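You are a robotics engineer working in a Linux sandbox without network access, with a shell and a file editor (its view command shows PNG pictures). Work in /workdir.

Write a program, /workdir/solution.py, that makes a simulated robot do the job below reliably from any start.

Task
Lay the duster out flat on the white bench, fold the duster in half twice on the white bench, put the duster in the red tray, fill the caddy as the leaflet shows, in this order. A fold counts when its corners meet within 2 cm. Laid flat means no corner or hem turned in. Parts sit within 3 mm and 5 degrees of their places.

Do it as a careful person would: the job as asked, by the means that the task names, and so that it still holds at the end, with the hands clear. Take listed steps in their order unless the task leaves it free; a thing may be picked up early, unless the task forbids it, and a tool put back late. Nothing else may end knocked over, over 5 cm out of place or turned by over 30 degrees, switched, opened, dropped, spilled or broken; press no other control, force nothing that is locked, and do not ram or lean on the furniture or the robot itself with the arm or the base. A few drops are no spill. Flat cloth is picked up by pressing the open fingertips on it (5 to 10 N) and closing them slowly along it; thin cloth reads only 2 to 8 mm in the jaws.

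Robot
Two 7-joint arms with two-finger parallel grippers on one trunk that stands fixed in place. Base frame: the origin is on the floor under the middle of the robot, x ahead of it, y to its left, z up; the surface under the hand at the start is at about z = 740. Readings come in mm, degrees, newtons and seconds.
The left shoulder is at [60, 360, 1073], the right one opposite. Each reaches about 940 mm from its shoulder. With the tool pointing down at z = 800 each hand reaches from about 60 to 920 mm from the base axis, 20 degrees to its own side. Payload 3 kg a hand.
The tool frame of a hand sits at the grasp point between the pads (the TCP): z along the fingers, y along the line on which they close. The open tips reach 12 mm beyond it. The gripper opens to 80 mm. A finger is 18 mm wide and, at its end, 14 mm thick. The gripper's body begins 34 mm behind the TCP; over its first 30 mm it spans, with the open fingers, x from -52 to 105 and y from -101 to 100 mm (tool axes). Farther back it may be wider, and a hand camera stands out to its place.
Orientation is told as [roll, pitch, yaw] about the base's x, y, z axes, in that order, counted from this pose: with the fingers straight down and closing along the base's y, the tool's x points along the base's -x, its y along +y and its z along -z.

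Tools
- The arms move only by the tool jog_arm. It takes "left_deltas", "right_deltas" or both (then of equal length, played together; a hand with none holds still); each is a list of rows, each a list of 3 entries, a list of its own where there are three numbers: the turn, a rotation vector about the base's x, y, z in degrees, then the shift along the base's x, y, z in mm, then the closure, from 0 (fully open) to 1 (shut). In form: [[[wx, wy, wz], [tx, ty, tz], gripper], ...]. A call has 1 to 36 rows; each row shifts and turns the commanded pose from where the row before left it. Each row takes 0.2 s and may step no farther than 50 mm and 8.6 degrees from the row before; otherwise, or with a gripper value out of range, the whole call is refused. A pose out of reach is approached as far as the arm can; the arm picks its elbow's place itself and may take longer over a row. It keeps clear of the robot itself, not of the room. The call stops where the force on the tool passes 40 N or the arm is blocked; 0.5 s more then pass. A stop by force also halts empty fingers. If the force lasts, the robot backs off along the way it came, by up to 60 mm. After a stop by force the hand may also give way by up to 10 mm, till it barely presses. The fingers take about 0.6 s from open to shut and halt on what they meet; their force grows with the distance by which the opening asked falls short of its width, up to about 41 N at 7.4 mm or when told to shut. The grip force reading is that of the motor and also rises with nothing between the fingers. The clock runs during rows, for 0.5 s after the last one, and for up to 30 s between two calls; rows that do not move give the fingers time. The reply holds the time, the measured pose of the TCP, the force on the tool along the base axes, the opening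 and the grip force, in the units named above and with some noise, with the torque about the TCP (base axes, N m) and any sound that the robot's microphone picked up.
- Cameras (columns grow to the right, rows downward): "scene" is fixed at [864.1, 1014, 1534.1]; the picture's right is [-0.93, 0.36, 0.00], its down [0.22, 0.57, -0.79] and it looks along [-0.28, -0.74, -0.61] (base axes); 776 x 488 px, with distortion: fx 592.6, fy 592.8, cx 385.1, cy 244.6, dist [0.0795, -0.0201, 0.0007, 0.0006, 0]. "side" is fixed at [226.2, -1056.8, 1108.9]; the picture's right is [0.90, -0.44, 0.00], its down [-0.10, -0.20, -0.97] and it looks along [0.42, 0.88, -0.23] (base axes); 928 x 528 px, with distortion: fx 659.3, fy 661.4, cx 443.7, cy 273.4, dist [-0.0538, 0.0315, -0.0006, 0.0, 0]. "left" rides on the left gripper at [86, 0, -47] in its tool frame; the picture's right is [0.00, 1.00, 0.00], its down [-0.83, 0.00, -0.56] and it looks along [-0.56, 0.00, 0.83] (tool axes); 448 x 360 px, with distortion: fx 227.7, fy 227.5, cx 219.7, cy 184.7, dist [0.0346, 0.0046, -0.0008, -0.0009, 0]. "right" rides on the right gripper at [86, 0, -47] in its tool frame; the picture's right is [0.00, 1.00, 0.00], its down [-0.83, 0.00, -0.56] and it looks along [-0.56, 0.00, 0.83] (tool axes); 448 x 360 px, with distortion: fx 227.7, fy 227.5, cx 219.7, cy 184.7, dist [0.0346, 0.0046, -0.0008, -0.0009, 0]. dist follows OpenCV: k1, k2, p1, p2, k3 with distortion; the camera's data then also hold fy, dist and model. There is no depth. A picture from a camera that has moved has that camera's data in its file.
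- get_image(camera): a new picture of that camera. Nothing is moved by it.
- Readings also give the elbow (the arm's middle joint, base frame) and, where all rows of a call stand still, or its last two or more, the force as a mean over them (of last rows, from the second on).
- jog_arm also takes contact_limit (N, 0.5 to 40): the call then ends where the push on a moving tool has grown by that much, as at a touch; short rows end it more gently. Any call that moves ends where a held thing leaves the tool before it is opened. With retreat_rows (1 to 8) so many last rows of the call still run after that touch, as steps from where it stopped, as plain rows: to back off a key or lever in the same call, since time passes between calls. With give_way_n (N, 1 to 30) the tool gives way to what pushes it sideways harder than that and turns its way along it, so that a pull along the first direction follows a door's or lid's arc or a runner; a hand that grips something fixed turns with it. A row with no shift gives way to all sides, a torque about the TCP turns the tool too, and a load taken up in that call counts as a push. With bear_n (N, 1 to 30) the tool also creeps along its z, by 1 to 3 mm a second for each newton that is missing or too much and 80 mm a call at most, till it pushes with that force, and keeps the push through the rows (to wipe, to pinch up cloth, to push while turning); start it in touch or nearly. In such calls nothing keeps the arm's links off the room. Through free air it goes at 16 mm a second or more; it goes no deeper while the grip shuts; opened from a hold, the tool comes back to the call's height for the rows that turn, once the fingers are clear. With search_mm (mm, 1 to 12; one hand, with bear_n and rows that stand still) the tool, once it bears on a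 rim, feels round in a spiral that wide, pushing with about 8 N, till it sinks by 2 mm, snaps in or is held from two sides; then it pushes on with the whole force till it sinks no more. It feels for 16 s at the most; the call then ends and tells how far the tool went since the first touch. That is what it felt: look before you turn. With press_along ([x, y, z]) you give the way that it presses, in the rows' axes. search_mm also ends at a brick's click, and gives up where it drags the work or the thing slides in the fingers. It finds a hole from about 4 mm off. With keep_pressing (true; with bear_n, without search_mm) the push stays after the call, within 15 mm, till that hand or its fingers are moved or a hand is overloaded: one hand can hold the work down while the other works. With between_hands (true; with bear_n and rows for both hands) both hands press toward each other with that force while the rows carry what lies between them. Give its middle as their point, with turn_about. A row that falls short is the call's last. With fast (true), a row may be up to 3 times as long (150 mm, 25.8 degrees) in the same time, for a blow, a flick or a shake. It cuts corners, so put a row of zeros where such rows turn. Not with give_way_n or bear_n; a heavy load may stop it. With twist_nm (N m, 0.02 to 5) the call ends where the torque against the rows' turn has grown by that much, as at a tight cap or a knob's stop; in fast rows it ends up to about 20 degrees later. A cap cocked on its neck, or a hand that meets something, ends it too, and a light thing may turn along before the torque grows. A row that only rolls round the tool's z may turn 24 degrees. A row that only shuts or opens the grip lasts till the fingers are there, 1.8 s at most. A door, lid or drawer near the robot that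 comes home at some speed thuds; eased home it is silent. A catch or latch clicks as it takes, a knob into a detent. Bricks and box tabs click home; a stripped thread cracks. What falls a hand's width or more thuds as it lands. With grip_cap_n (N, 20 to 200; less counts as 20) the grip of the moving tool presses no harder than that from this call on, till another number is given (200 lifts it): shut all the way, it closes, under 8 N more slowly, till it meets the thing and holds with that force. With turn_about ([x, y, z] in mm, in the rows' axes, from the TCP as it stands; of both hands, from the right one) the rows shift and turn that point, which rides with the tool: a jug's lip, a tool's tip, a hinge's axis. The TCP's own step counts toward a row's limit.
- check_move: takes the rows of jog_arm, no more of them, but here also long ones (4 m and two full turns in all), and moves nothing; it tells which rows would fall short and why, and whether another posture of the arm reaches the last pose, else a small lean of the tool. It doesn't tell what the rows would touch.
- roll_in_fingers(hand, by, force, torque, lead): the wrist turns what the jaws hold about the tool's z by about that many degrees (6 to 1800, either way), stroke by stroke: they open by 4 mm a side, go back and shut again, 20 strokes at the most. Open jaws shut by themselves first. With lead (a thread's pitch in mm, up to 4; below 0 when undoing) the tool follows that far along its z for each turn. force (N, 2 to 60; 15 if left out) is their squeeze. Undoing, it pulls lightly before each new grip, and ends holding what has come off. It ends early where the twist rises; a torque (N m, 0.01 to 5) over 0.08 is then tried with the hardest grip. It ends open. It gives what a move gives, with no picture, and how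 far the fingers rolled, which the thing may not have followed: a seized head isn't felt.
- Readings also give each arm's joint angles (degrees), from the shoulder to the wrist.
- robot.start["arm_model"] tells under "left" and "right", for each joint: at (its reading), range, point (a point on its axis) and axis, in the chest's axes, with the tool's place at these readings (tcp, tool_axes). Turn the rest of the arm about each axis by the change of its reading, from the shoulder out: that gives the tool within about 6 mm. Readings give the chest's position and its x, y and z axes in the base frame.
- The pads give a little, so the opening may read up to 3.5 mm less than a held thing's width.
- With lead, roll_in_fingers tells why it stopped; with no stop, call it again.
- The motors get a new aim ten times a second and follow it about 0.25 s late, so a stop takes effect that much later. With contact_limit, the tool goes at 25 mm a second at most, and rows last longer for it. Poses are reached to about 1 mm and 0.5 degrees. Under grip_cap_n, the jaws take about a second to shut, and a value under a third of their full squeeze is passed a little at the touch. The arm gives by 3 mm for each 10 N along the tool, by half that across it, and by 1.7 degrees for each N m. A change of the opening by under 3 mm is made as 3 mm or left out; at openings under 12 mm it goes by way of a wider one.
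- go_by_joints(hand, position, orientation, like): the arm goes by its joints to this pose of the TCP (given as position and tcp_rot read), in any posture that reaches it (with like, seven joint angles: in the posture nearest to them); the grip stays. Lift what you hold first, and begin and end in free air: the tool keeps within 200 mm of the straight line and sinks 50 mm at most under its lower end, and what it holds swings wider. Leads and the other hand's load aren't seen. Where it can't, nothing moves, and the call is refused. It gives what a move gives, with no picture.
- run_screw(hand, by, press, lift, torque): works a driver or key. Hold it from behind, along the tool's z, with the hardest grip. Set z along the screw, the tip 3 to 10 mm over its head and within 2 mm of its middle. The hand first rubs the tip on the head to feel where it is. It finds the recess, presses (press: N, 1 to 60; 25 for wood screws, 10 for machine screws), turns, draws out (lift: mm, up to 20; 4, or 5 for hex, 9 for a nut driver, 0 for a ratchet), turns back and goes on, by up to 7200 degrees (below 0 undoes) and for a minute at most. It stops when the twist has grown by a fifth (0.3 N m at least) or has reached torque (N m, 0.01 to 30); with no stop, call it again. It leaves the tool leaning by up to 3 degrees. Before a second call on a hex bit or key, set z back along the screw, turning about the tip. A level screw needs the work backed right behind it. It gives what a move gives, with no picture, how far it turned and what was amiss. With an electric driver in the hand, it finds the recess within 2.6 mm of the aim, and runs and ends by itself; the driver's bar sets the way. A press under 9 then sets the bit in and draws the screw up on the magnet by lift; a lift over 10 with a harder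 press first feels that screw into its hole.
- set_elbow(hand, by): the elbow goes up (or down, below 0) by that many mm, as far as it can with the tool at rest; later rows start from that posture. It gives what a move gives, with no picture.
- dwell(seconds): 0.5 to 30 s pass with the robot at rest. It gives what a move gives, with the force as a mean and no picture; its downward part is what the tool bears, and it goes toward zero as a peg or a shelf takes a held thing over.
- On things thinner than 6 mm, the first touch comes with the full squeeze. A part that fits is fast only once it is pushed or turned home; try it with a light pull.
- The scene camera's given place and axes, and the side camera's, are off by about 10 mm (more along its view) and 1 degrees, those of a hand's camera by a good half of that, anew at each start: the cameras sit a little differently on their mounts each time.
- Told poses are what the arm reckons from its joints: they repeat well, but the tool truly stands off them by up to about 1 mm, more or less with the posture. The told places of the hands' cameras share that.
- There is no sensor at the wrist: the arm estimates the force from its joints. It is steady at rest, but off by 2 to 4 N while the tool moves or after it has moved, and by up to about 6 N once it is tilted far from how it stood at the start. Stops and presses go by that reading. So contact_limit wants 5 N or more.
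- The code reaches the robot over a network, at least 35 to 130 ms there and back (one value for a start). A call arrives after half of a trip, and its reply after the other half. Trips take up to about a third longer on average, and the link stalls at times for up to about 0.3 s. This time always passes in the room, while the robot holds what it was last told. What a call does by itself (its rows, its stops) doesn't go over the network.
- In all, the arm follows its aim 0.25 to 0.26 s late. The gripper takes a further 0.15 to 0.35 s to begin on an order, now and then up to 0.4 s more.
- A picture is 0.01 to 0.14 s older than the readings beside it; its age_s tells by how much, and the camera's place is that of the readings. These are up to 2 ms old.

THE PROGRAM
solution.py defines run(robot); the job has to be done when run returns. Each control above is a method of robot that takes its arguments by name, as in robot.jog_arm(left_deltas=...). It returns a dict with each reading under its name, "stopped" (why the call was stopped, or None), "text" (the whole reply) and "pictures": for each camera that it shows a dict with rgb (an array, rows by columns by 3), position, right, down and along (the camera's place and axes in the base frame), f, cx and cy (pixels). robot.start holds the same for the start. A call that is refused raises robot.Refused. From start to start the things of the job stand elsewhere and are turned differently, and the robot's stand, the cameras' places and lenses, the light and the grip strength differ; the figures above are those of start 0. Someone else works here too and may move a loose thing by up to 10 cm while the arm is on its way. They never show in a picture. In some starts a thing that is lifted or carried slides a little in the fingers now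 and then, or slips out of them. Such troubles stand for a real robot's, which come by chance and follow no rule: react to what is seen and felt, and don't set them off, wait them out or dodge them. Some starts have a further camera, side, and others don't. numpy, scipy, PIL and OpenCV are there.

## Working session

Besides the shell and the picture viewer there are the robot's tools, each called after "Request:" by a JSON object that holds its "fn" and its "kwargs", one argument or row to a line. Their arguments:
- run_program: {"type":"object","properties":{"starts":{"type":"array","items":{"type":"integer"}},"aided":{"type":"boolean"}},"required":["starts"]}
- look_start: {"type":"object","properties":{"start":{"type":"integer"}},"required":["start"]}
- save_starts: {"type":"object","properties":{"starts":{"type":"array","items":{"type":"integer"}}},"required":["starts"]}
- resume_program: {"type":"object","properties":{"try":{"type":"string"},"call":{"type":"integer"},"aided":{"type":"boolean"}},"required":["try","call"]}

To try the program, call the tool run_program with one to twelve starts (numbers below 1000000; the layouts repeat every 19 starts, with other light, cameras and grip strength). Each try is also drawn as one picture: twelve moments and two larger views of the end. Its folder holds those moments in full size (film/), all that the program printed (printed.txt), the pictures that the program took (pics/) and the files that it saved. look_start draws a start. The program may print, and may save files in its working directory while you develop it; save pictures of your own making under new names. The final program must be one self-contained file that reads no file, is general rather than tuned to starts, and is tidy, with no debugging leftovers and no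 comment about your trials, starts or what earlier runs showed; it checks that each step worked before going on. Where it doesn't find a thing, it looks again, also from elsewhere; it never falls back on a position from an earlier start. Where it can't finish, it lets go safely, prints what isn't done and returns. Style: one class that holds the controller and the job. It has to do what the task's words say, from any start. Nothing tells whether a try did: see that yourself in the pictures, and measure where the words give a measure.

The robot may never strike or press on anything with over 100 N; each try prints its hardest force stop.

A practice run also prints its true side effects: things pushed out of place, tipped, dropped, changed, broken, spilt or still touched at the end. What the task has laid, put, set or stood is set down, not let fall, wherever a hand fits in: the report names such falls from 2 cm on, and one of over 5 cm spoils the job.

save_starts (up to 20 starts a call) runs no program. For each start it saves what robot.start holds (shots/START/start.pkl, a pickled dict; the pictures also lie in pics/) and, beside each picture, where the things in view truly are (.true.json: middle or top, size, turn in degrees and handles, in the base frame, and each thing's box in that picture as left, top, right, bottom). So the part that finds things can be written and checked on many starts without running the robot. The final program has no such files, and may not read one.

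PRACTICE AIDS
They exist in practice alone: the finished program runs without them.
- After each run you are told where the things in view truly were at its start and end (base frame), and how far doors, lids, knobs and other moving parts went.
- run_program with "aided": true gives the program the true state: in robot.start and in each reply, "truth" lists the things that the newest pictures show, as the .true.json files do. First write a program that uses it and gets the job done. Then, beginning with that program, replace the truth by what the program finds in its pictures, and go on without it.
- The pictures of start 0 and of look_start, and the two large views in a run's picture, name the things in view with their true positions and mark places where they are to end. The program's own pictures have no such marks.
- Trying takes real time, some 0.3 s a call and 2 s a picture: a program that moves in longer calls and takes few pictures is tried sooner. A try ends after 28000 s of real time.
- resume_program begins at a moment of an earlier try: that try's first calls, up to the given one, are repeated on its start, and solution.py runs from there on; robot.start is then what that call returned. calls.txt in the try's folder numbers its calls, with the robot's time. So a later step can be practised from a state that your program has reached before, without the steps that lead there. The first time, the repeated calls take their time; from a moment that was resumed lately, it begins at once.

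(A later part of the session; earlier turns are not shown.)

View /workdir/v/a.png

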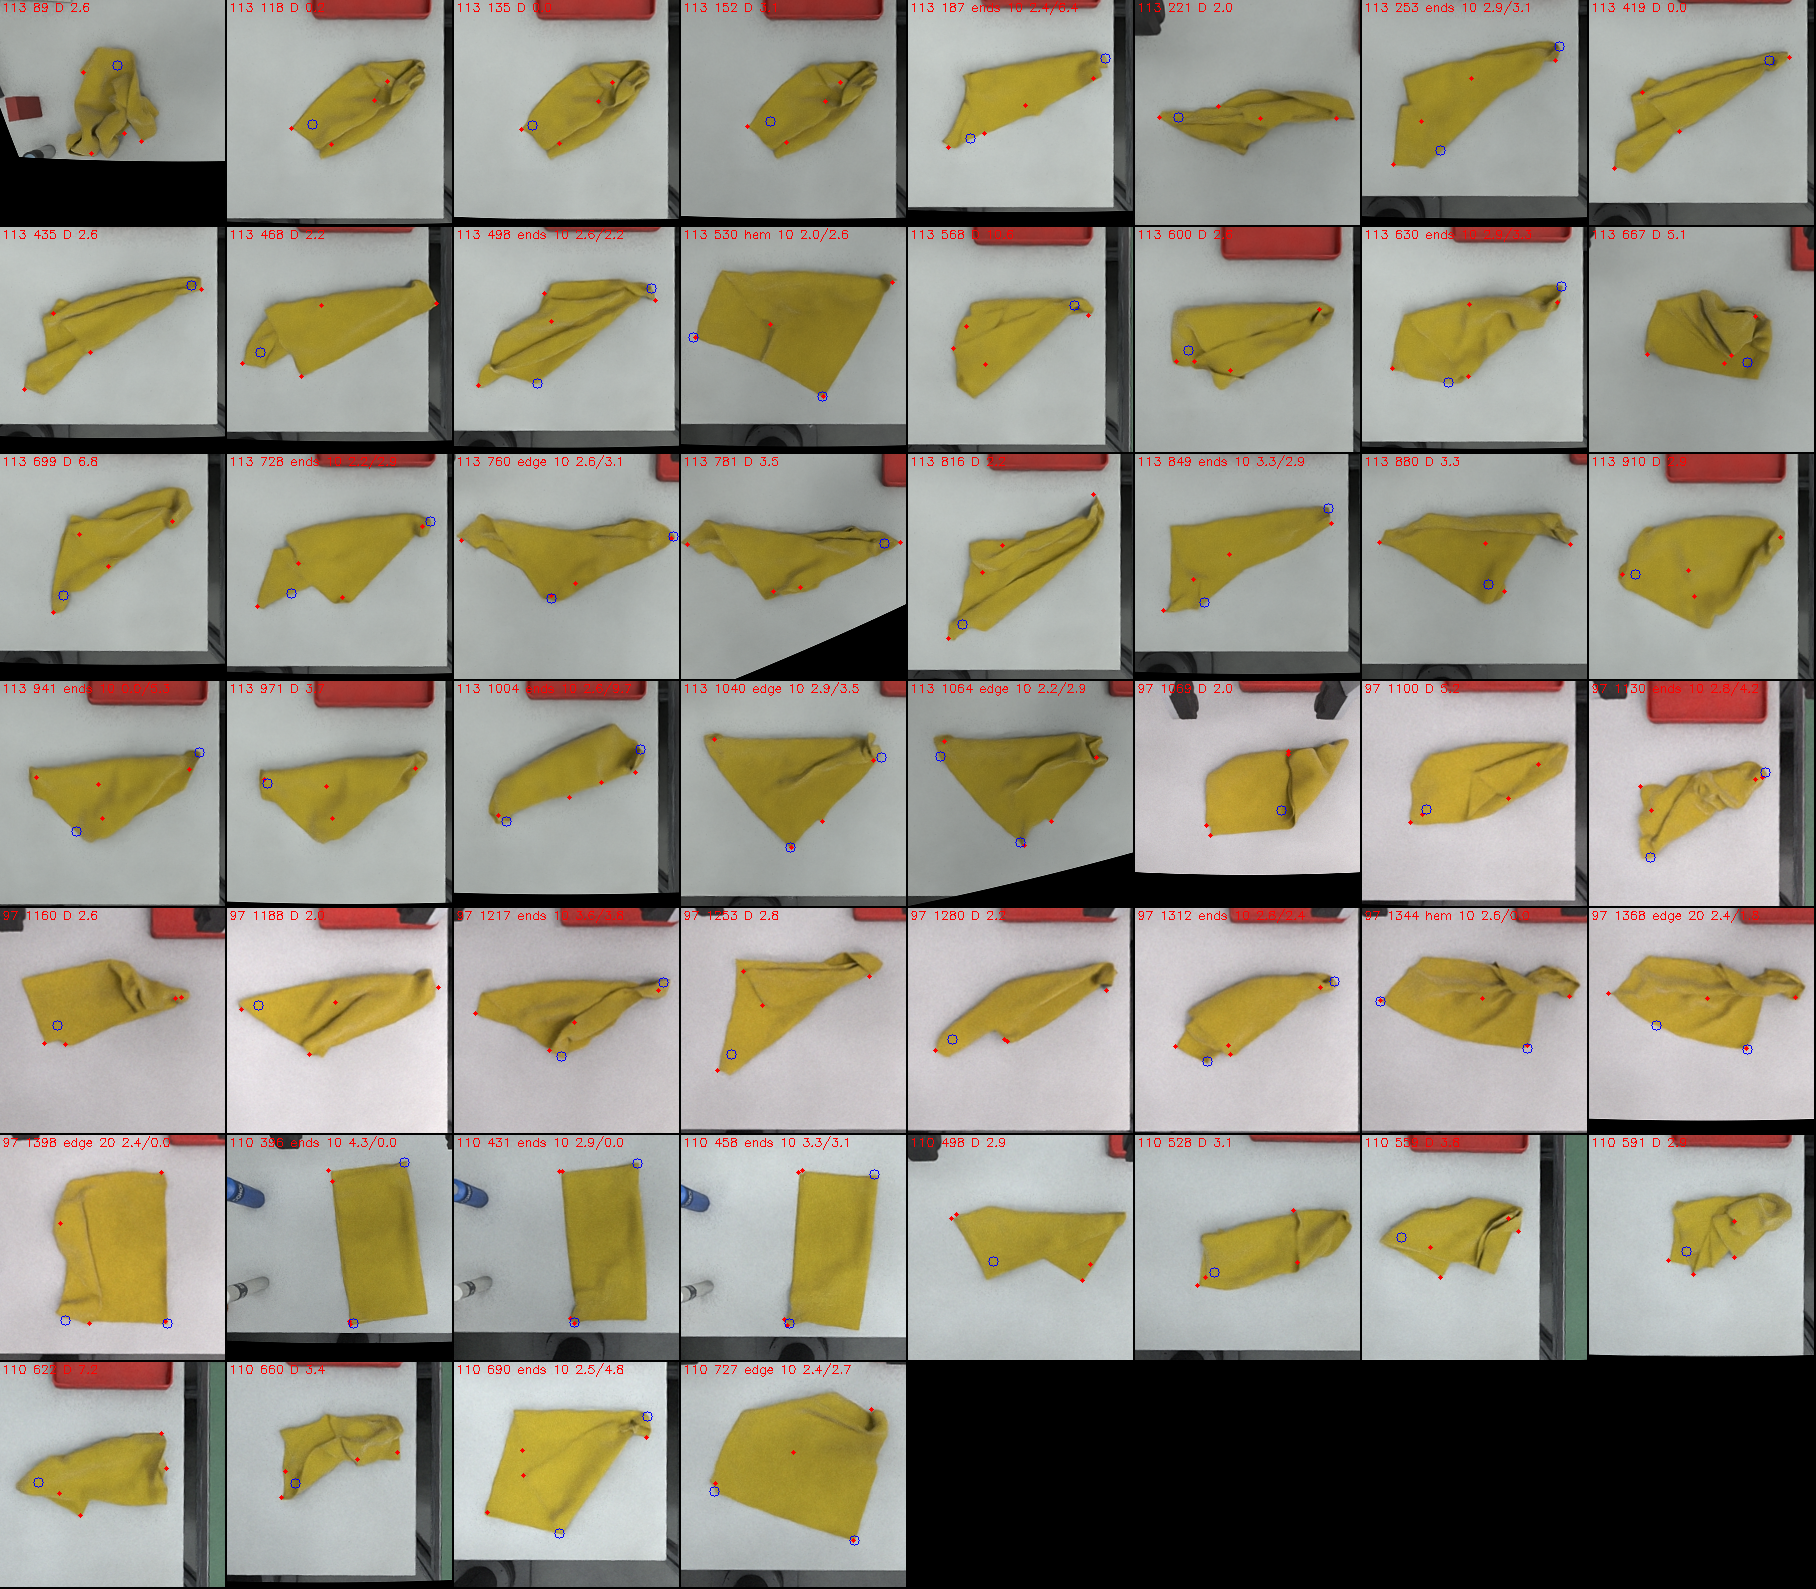

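```bash
cd /workdir; ls; cp -r src src_ctx13; wc -l src/*.py dev.py e25.py mounts_dev.py; cat mk.sh; cat src/a_head.py src/b_motion.py
```

```text
__pycache__
cal.py
core.py
core_old.py
cv.py
dev.py
e1.py
e10.py
e11.py
e12.py
e13.py
e14.py
e15.py
e16.py
e17.py
e18.py
e19.py
e2.py
e20.py
e21.py
e22.py
e23.py
e24.py
e25.py
e3.py
e4.py
e5.py
e6.py
e7.py
e8.py
e9.py
ed.py
f1.py
f2.py
folds.py
g1.py
g10.py
g2.py
g3.py
g4.py
g5.py
g6.py
g7.py
g8.py
g9.py
grip.py
hk.py
hooks.py
hs.py
k.sh
kink.py
lab.py
last.sh
lib.py
mk.sh
mkl.sh
mont.py
mounts.py
mounts_dev.py
pics
pin.py
pk.py
runs
seq.py
seq2.py
seq3.py
setup.py
shots
show.sh
solution.py
src
src_ctx12
src_ctx5
src_ctx6
src_ctx7
src_ctx8
src_ctx9
st.tpl
start0
sv.py
t1.py
t10.py
t11.py
t12.py
t13.py
t14.py
t15.py
t16.py
t17.py
t18.py
t2.py
t3.py
t4.py
t5.py
t6.py
t7.py
t8.py
t9.py
tong.py
top.py
truth.py
v
views.py
wr.py
zoom.py
  197 src/a_head.py
  132 src/b_motion.py
  199 src/c_see.py
  160 src/d_survey.py
   97 src/e_shape.py
  453 src/f_cloth.py
  238 src/g_caddy.py
   56 src/h_main.py
   78 dev.py
   44 e25.py
    1 mounts_dev.py
 1655 total
#!/bin/sh
cat src/[a-h]_*.py > core.py; cat core.py mounts_dev.py dev.py "$1" > solution.py; python3 -m py_compile solution.py
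import math
from itertools import permutations, product, zip_longest

import cv2
import numpy as np
from scipy.optimize import least_squares
from scipy.spatial import cKDTree
from scipy.spatial.transform import Rotation

HANDS = ('left', 'right')
UP = np.array([0.0, 0.0, 1.0])
AHEAD = np.array([1.0, 0.0, 0.0])
ACROSS = np.array([0.0, 1.0, 0.0])
STILL = np.zeros(3)
FINGERS_DOWN = np.diag([-1.0, 1.0, -1.0])
SHOULDER = {'left': np.array([60.0, 360.0, 1073.0]), 'right': np.array([60.0, -360.0, 1073.0])}
MID_YAW = {'left': -45.0, 'right': 45.0}
CAMERA = np.array([86.0, 0.0, -47.0])
HAND_BOXES = [((-21, -102, -125), (21, 102, -34)), ((-53, -18, -110), (-21, 18, -46)),
              ((21, -17, -110), (110, 17, -49)), ((-70, -70, -230), (47, 70, -108))]
CLEAR_ROWS = 245
BENCH = 740.0
TOUCH = BENCH + 14.0
BENCH_DEPTH = 680.0
BENCH_WIDTH = 1180.0
SIDE = 333.0
SIZES = [(SIDE, SIDE), (SIDE, 165.0), (165.0, 165.0)]
VIEWS = [(470.0, 2.0), (380.0, 5.0), (310.0, 9.0)]
ONE_LAYER = 3.05
TWO_LAYERS = 4.3
FLOOR = 4.0
RIM = 34.0


def unit(v):
    v = np.asarray(v, float)
    return v / (np.linalg.norm(v, axis=-1, keepdims=True) + 1e-12)


def at(p, z):
    return np.array([p[0], p[1], z], float)


def gap(a, b):
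    return math.hypot(a[0] - b[0], a[1] - b[1])


def heading(v):
    return math.degrees(math.atan2(v[1], v[0]))


def ray(degrees):
    return np.array([math.cos(math.radians(degrees)), math.sin(math.radians(degrees)), 0.0])


def wrap(degrees, period=360.0):
    return (degrees + period / 2) % period - period / 2


def spin(vector):
    return Rotation.from_rotvec(np.array(vector, float), degrees=True).as_matrix()


def facing(out, lean=0.0):
    """Fingers down, the camera on the side `out`, the hand leaning that way by `lean`."""
    return tipped(spin((heading(out) - 180) * UP) @ FINGERS_DOWN, at(out, 0), lean)


def tipped(turn, way, degrees):
    """The hand's turn with its body leaning toward `way`."""
    return spin(np.cross(UP, unit(way)) * degrees) @ turn


def posed(points, pose):
    """Points of a thing that stands on the bench at pose (x, y, yaw)."""
    return points @ spin(pose[2] * UP).T + at(pose, BENCH)


def evenly(points, spacing):
    """Evenly spaced points, counter-clockwise, along a closed line in the plane."""
    if cv2.contourArea(points.astype(np.float32), True) < 0:
        points = points[::-1]
    closed = np.vstack([points, points[:1]])
    run = np.r_[0, np.cumsum(np.linalg.norm(np.diff(closed, axis=0), axis=1))]
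    marks = np.arange(spacing / 2, run[-1], spacing)
    return np.column_stack([np.interp(marks, run, closed[:, 0]), np.interp(marks, run, closed[:, 1]), np.zeros(len(marks))])


def tiers(top, *stack):
    """A thing made of tiers (height reached, length, breadth or 0 if round, tone) with the tone of its top.

    A tone is brightness, redness and yellowness against the bench. The result holds points that span the
    thing's hull, points that cover its skin, and marks: place, normal, tone and the area that each stands for."""
    hull, skin, marks, floor = [], [], [], 0.0
    for height, length, breadth, tone in stack:
        half = np.array([length, breadth or length, 0]) / 2
        if breadth:
            rim = [half * (x, y, 0) for x, y in ((1, 1), (-1, 1), (-1, -1), (1, -1))]
            faces = [(half * (ray(a) + ray(a + 90) * s), ray(a), abs(half @ ray(a + 90)) * 2 / 3) for a in range(0, 360, 90) for s in (-0.6, 0, 0.6)]
        else:
            rim = [half * ray(a) for a in range(0, 360, 15)]
            faces = [(half * ray(a), ray(a), length * math.pi / 12) for a in range(0, 360, 30)]
        hull += [p + z * UP for p in rim for z in (floor, height)]
        count = max(1, round((height - floor) / 16))
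        around = np.vstack([evenly(np.array(rim)[:, :2], 7 + length / 20), rim if breadth else rim[:1]])
        skin += [around + z * UP for z in np.linspace(height, floor, count, endpoint=False)]
        for z in floor + (np.arange(count) + 0.5) * (height - floor) / count:
            marks += [np.r_[p + z * UP, normal, tone, width * (height - floor) / count] for p, normal, width in faces]
        floor = height
    if length > 100:
        spots = [STILL] + [(x, y, 0) for x in np.linspace(-0.92, 0.92, 7) for y in (-0.88, 0, 0.88)]
    else:
        spots = [STILL] + [ray(a) * 0.55 for a in range(0, 360, 60)]
    lid = [np.r_[half * p + floor * UP, UP, top, 4 * half[0] * half[1] / len(spots)] for p in spots]
    skin += [around * share + floor * UP for share in ((0.25, 0.5, 0.75) if length > 100 else (0.4,))]
    return {'hull': np.array(hull), 'skin': np.vstack(skin), 'marks': np.array(lid + marks), 'height': floor,
            'round': not stack[0][2], 'girth': stack[0][1], 'neck': length}


def stance(thing, tip=STILL, seated=False):
    """The thing turned by `tip` and set on the bench or in its pocket, ringed by marks that must not look like it."""
    turn = spin(tip)
    hull, marks = thing['hull'] @ turn.T, thing['marks'].copy()
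    origin = -at((hull.max(0) + hull.min(0)) / 2, hull[:, 2].min() - FLOOR * seated)
    hull += origin
    marks[:, :3], marks[:, 3:6] = marks[:, :3] @ turn.T + origin, marks[:, 3:6] @ turn.T
    lit = np.maximum(marks[:, 5], 0) - thing['marks'][:, 5]
    marks[:, 6] += 0.5 * lit
    marks[:, 7:9] *= 1 + 0.3 * lit[:, None]
    marks = marks[marks[:, 2] >= RIM * seated]
    colour = np.hypot(marks[:, 7], marks[:, 8])
    tone = marks[np.argmax(colour + 0.1 * (marks[:, 5] > 0.7)), 6:9]
    outline = cv2.convexHull(hull[:, :2].astype(np.float32))[:, 0]
    outline = evenly(outline, cv2.arcLength(outline, True) / 20)
    outward = np.cross(unit(np.roll(outline, -1, 0) - np.roll(outline, 1, 0)), UP)
    ring = [np.r_[at(p + out * 9, hull[:, 2].max()), out, tone, -1] for p, out in zip(outline, outward)]
    upright = not np.any(tip)
    key = marks[np.hypot(marks[:, 0], marks[:, 1]) < 25]
    return dict(thing, hull=hull, skin=thing['skin'] @ turn.T + origin, marks=np.vstack([marks] + ring * (not seated)),
                key=key[::1 + len(key) // 14], turn=turn, origin=origin, upright=upright,
                yaws=[0] if upright and thing['round'] else range(0, 180 if upright else 360, 15))


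def leaflet():
    """The leaflet's leaning face about the orange disc in its plan view, with points that fill its bulk."""
    dark, paper, orange = (-1.3, 0, 0), (-0.05, 0.01, 0.02), (-0.6, 0.25, 0.22)
    spots = [(0, 35, orange), (-10, 35, orange), (10, 35, orange), (-214, 60, orange), (-57, 35, (-1.0, 0.22, 0.11)), (-228, 85, (-1.0, -0.08, -0.2))]
    spots += [(u, z, dark) for u, z in ((-75, 58), (-30, 58), (35, 58), (75, 58), (-75, 20), (75, 20), (-40, 99), (43, 99), (-160, 33))]
    spots += [(u, z, paper) for u, z in ((-95, 25), (-95, 90), (94, 25), (94, 90), (-40, 7), (50, 7), (-270, 15), (-125, 100))]
    marks = np.array([np.r_[u, 0.54 * z, z, 0, -0.88, 0.47, tone, 1] for u, z, tone in spots])
    face = [(u, 0.54 * z, z) for u in np.linspace(-312, 108, 22) for z in np.linspace(0, 265, 16)]
    prop = [(u, y, z) for u in (-312, 108) for y in np.linspace(0, 193, 9) for z in np.linspace(0, 265, 9) if y > 0.54 * z]
    return {'marks': marks, 'key': marks[:1], 'skin': np.array(face + prop), 'yaws': range(-120, -59, 5)}


REST = {'left': (np.array([420.0, 230.0, 1080.0]), facing(ACROSS)), 'right': (np.array([430.0, -450.0, 1080.0]), facing(-ACROSS))}
TRAY = stance(tiers((-0.5, 0.31, 0.16), (24, 243, 243, (-0.9, 0.33, 0.17))))
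TRAY_WALLS = TRAY['skin'][np.abs(TRAY['skin'][:, :2]).max(1) > 115]
CADDY = stance(tiers((-0.95, 0, -0.015), (34, 210, 128, (-1.5, 0, 0))))
LEAFLET = leaflet()
PARTS = {
    'loupe': tiers((-0.22, -0.048, -0.065), (40, 29, 0, (-0.55, 0, 0)), (58, 30, 0, (-1.25, 0, 0))),
    'can': tiers((-0.9, 0, 0), (64, 34, 0, (-1.05, -0.14, 0.04)), (76, 34, 0, (-0.9, -0.06, 0.02)),
                 (88, 34, 0, (-1.15, -0.16, 0.04)), (108, 30, 0, (-1.3, 0, 0))),
    'tube': tiers((0.2, 0, 0.01), (65, 26, 0, (-0.38, 0, 0.01)), (82, 26, 0, (-0.75, 0, 0)), (102, 27, 0, (-0.32, 0, 0.01))),
    'bottle': tiers((0.19, 0, 0.01), (82, 40, 0, (-0.9, -0.06, -0.16)), (105, 22, 0, (-0.4, 0, 0))),
    'pot': tiers((-0.24, 0.24, 0.24), (20, 44, 0, (-0.9, 0.2, 0.18)), (38, 44, 0, (-0.82, 0.1, 0.1)), (60, 45, 0, (-0.72, 0.26, 0.24))),
    'block': tiers((-0.68, 0.27, 0.15), (65, 44, 20, (-1.1, 0.24, 0.125))),
    'brush': tiers((-0.2, 0.08, 0.19), (66, 30, 16, (-0.72, 0.075, 0.23)), (82, 27, 10, (-0.75, 0.09, 0.24))),
}
POCKETS = {'loupe': (79.2, 34), 'can': (27.5, 34), 'tube': (-22.5, 34), 'bottle': (-76, 34),
           'brush': (70, -34), 'pot': (0, -33.5), 'block': (-70, -34)}
UPRIGHT = {name: stance(part) for name, part in PARTS.items()}
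LYING = {name: [stance(part, tip) for tip in [(0, 90, 0), (90, 0, 0)][:2 - part['round']]] for name, part in PARTS.items()}
SEATED = {name: stance(part, seated=True) for name, part in PARTS.items()}


class GiveUp(Exception):
    pass


class Job:
    def __init__(self, robot):
        self.robot = robot
        self.now = robot.start
        self.closure = {h: 0.0 if self.width(h) > 70 else 1 - self.width(h) / 80 for h in HANDS}
        self.mount = {h: np.zeros(6) for h in HANDS}
        self.things = {}
        self.misses = dict.fromkeys(PARTS, 0)
        self.near_edge = self.right_edge = self.zone = self.parking = self.tray_home = self.view = None
        self.last_hold, self.loose_side, self.widest, self.moves_left = None, -AHEAD, 0.0, 70
        self.draws = self.stale = self.fumbles = self.bite = 0
        self.luck = np.random.default_rng(0)

    def note(self, *words):
        pass


    # ---------------------------------------------------------------- motion

    def place(self, hand):
        return np.array(self.now[hand + '_position'], float)

    def turn(self, hand):
        return Rotation.from_euler('xyz', self.now[hand + '_tcp_rot'], degrees=True).as_matrix() @ FINGERS_DOWN

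    def width(self, hand):
        return float(self.now[hand + '_grip_width'])

    def load(self, hand):
        return float(self.now[hand + '_wrist_force'][2])

    def holds(self, hand):
        return self.closure[hand] > 0.99 and self.width(hand) > 0.8

    @staticmethod
    def split(hand, place, turn):
        """Tilt and yaw of a pose, the yaw counted so that the wrist never winds past its ends."""
        axis = np.cross(-UP, turn[:, 2])
        tilt = unit(axis) * math.degrees(math.atan2(np.linalg.norm(axis), -turn[2, 2]))
        middle = heading(place - SHOULDER[hand]) + MID_YAW[hand]
        return tilt, middle + wrap(heading(-(spin(-tilt) @ turn)[:, 0]) - middle)

    def wound(self, hand, place, turn):
        """How many degrees the wrist stands from the middle of its range at this pose."""
        return abs(self.split(hand, place, turn)[1] - heading(place - SHOULDER[hand]) - MID_YAW[hand])

    def rows(self, ways, step, swing=8.3):
        """Rows along straight legs through (place, turn, closure) marks; None keeps a value."""
        ways = {h: w if isinstance(w, list) else [w] for h, w in ways.items()}
        last = {h: (self.place(h), self.turn(h), self.closure[h]) for h in ways}
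        rows = {h: [] for h in ways}
        for marks in zip_longest(*ways.values(), fillvalue=()):
            legs, count = {}, 1
            for hand, mark in zip(ways, marks):
                start = last[hand]
                end = tuple(s if m is None else m for m, s in zip(mark + (None,) * 3, start))
                (tilt0, yaw0), (tilt1, yaw1) = self.split(hand, *start[:2]), self.split(hand, *end[:2])
                legs[hand] = (start, end, tilt0, yaw0, tilt1, yaw1)
                angle = math.hypot(np.linalg.norm(tilt1 - tilt0) + 0.3 * abs(yaw1 - yaw0), yaw1 - yaw0)
                count = max(count, math.ceil(np.linalg.norm(end[0] - start[0]) / step), math.ceil(angle / swing))
            for hand, (start, end, tilt0, yaw0, tilt1, yaw1) in legs.items():
                before = start[1]
                for share in np.arange(1, count + 1) / count:
                    turn = spin(tilt0 + (tilt1 - tilt0) * share) @ spin((yaw0 + (yaw1 - yaw0) * share) * UP) @ FINGERS_DOWN
                    rows[hand].append([Rotation.from_matrix(turn @ before.T).as_rotvec(degrees=True).tolist(),
                                       ((end[0] - start[0]) / count).tolist(),
                                       float(start[2] + (end[2] - start[2]) * share)])
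                    before = turn
                last[hand] = end
        return rows, last

    def jog(self, rows, **options):
        """Plays rows; tells whether they ran to their end."""
        for first in range(0, len(next(iter(rows.values()))), 36):
            part = {h: r[first:first + 36] for h, r in rows.items()}
            self.now = self.robot.jog_arm(**{h + '_deltas': r for h, r in part.items()}, **options)
            for hand, played in part.items():
                self.closure[hand] = played[-1][2]
            if self.now['stopped']:
                self.note('STOP', self.now['stopped'][:90], self.place(hand).round(), self.now[hand + '_wrist_force'])
                return False
        return True

    def move(self, ways, step=45.0, rest=0, **options):
        """Moves the hands together through their marks; tells whether they all arrived."""
        rows, goal = self.rows(ways, step)
        for hand in rows:
            rows[hand] += [[[0, 0, 0], [0, 0, 0], float(goal[hand][2])]] * rest
        if not self.jog(rows, **options):
            return False
        arrived = all(np.linalg.norm(self.place(h) - goal[h][0]) < 9 and
                      Rotation.from_matrix(self.turn(h) @ goal[h][1].T).magnitude() < 0.06 for h in rows)
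        self.note(*(() if arrived else ('SHORT', {h: (self.place(h).round().tolist(), goal[h][0].round().tolist()) for h in rows}, [t[t.find('row'):][:150] for t in self.now['text'].split('\n') if 'out of reach' in t])))
        return arrived

    def reachable(self, ways):
        rows = self.rows(ways, 300.0, 50.0)[0]
        try:
            text = self.robot.check_move(**{h + '_deltas': r[:36] for h, r in rows.items()})['text']
        except self.robot.Refused:
            return False
        self.note(*(('NOREACH', text[:170]) if 'fall short' in text else ()))
        return 'fall short' not in text

    def shift(self, steps, **options):
        return self.move({h: (self.place(h) + s,) for h, s in steps.items()}, **options)

    def jaws(self, widths, count=1, **options):
        return self.jog({h: [[[0, 0, 0], [0, 0, 0], 1 - w / 80]] * count for h, w in widths.items()}, **options)

    def risen(self, hand, level):
        return (at(self.place(hand), max(self.place(hand)[2], level)),)

    def unwind(self, hand):
        """Brings an arm whose elbow or wrist has wandered off back to its plain posture, at its resting place."""
        joints = self.now[hand + '_joint angles']
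        self.note(hand, 'joints', np.round(joints).tolist())
        if max(abs(joints[2]), abs(joints[4])) < 50:
            return
        place, turn = REST[hand]
        side = 1 if hand == 'right' else -1
        bearing, yaw = heading(place - SHOULDER[hand]), self.split(hand, place, turn)[1]
        self.move({hand: self.risen(hand, 1080)})
        try:
            self.now = self.robot.go_by_joints(hand=hand, position=place.tolist(),
                                               orientation=Rotation.from_matrix(turn @ FINGERS_DOWN).as_euler('xyz', degrees=True).tolist(),
                                               like=[side * bearing, -20, 0, 135, 0, 65, side * (bearing - yaw)])
        except self.robot.Refused:
            self.move({hand: REST[hand]})
        self.note(hand, 'unwound', np.round(self.now[hand + '_joint angles']).tolist())

    def skins(self, *left_out):
        return np.vstack([posed(thing['skin'], pose) for name, (thing, pose) in self.things.items() if name not in left_out])

    @staticmethod
    def clearance(place, turn, opening, points, fingers=1.0):
        """The least distance between a hand at this pose and these points or the bench; the fingers' is weighted."""
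        jaw = opening / 2
        boxes = HAND_BOXES + [((-9, -jaw - 15, -12), (9, jaw + 15, 12)), ((-11, -jaw - 25, -34), (11, jaw + 25, -12))]
        local = (points - place) @ turn
        local = local[np.abs(local).max(1) < 300]
        least = min(weight * np.linalg.norm(np.maximum(0, np.maximum(low - local, local - high)), axis=1).min(initial=100)
                    for (low, high), weight in zip(boxes, (1, 1, 1, 1, fingers, fingers)))
        return min(least, min(place[2] + np.minimum(low * turn[2], high * turn[2]).sum() for low, high in HAND_BOXES) - BENCH + 10)

    @staticmethod
    def in_range(hand, place, turn):
        return 260 < np.linalg.norm((place - 207 * turn[:, 2] - SHOULDER[hand])[:2]) < 786
```

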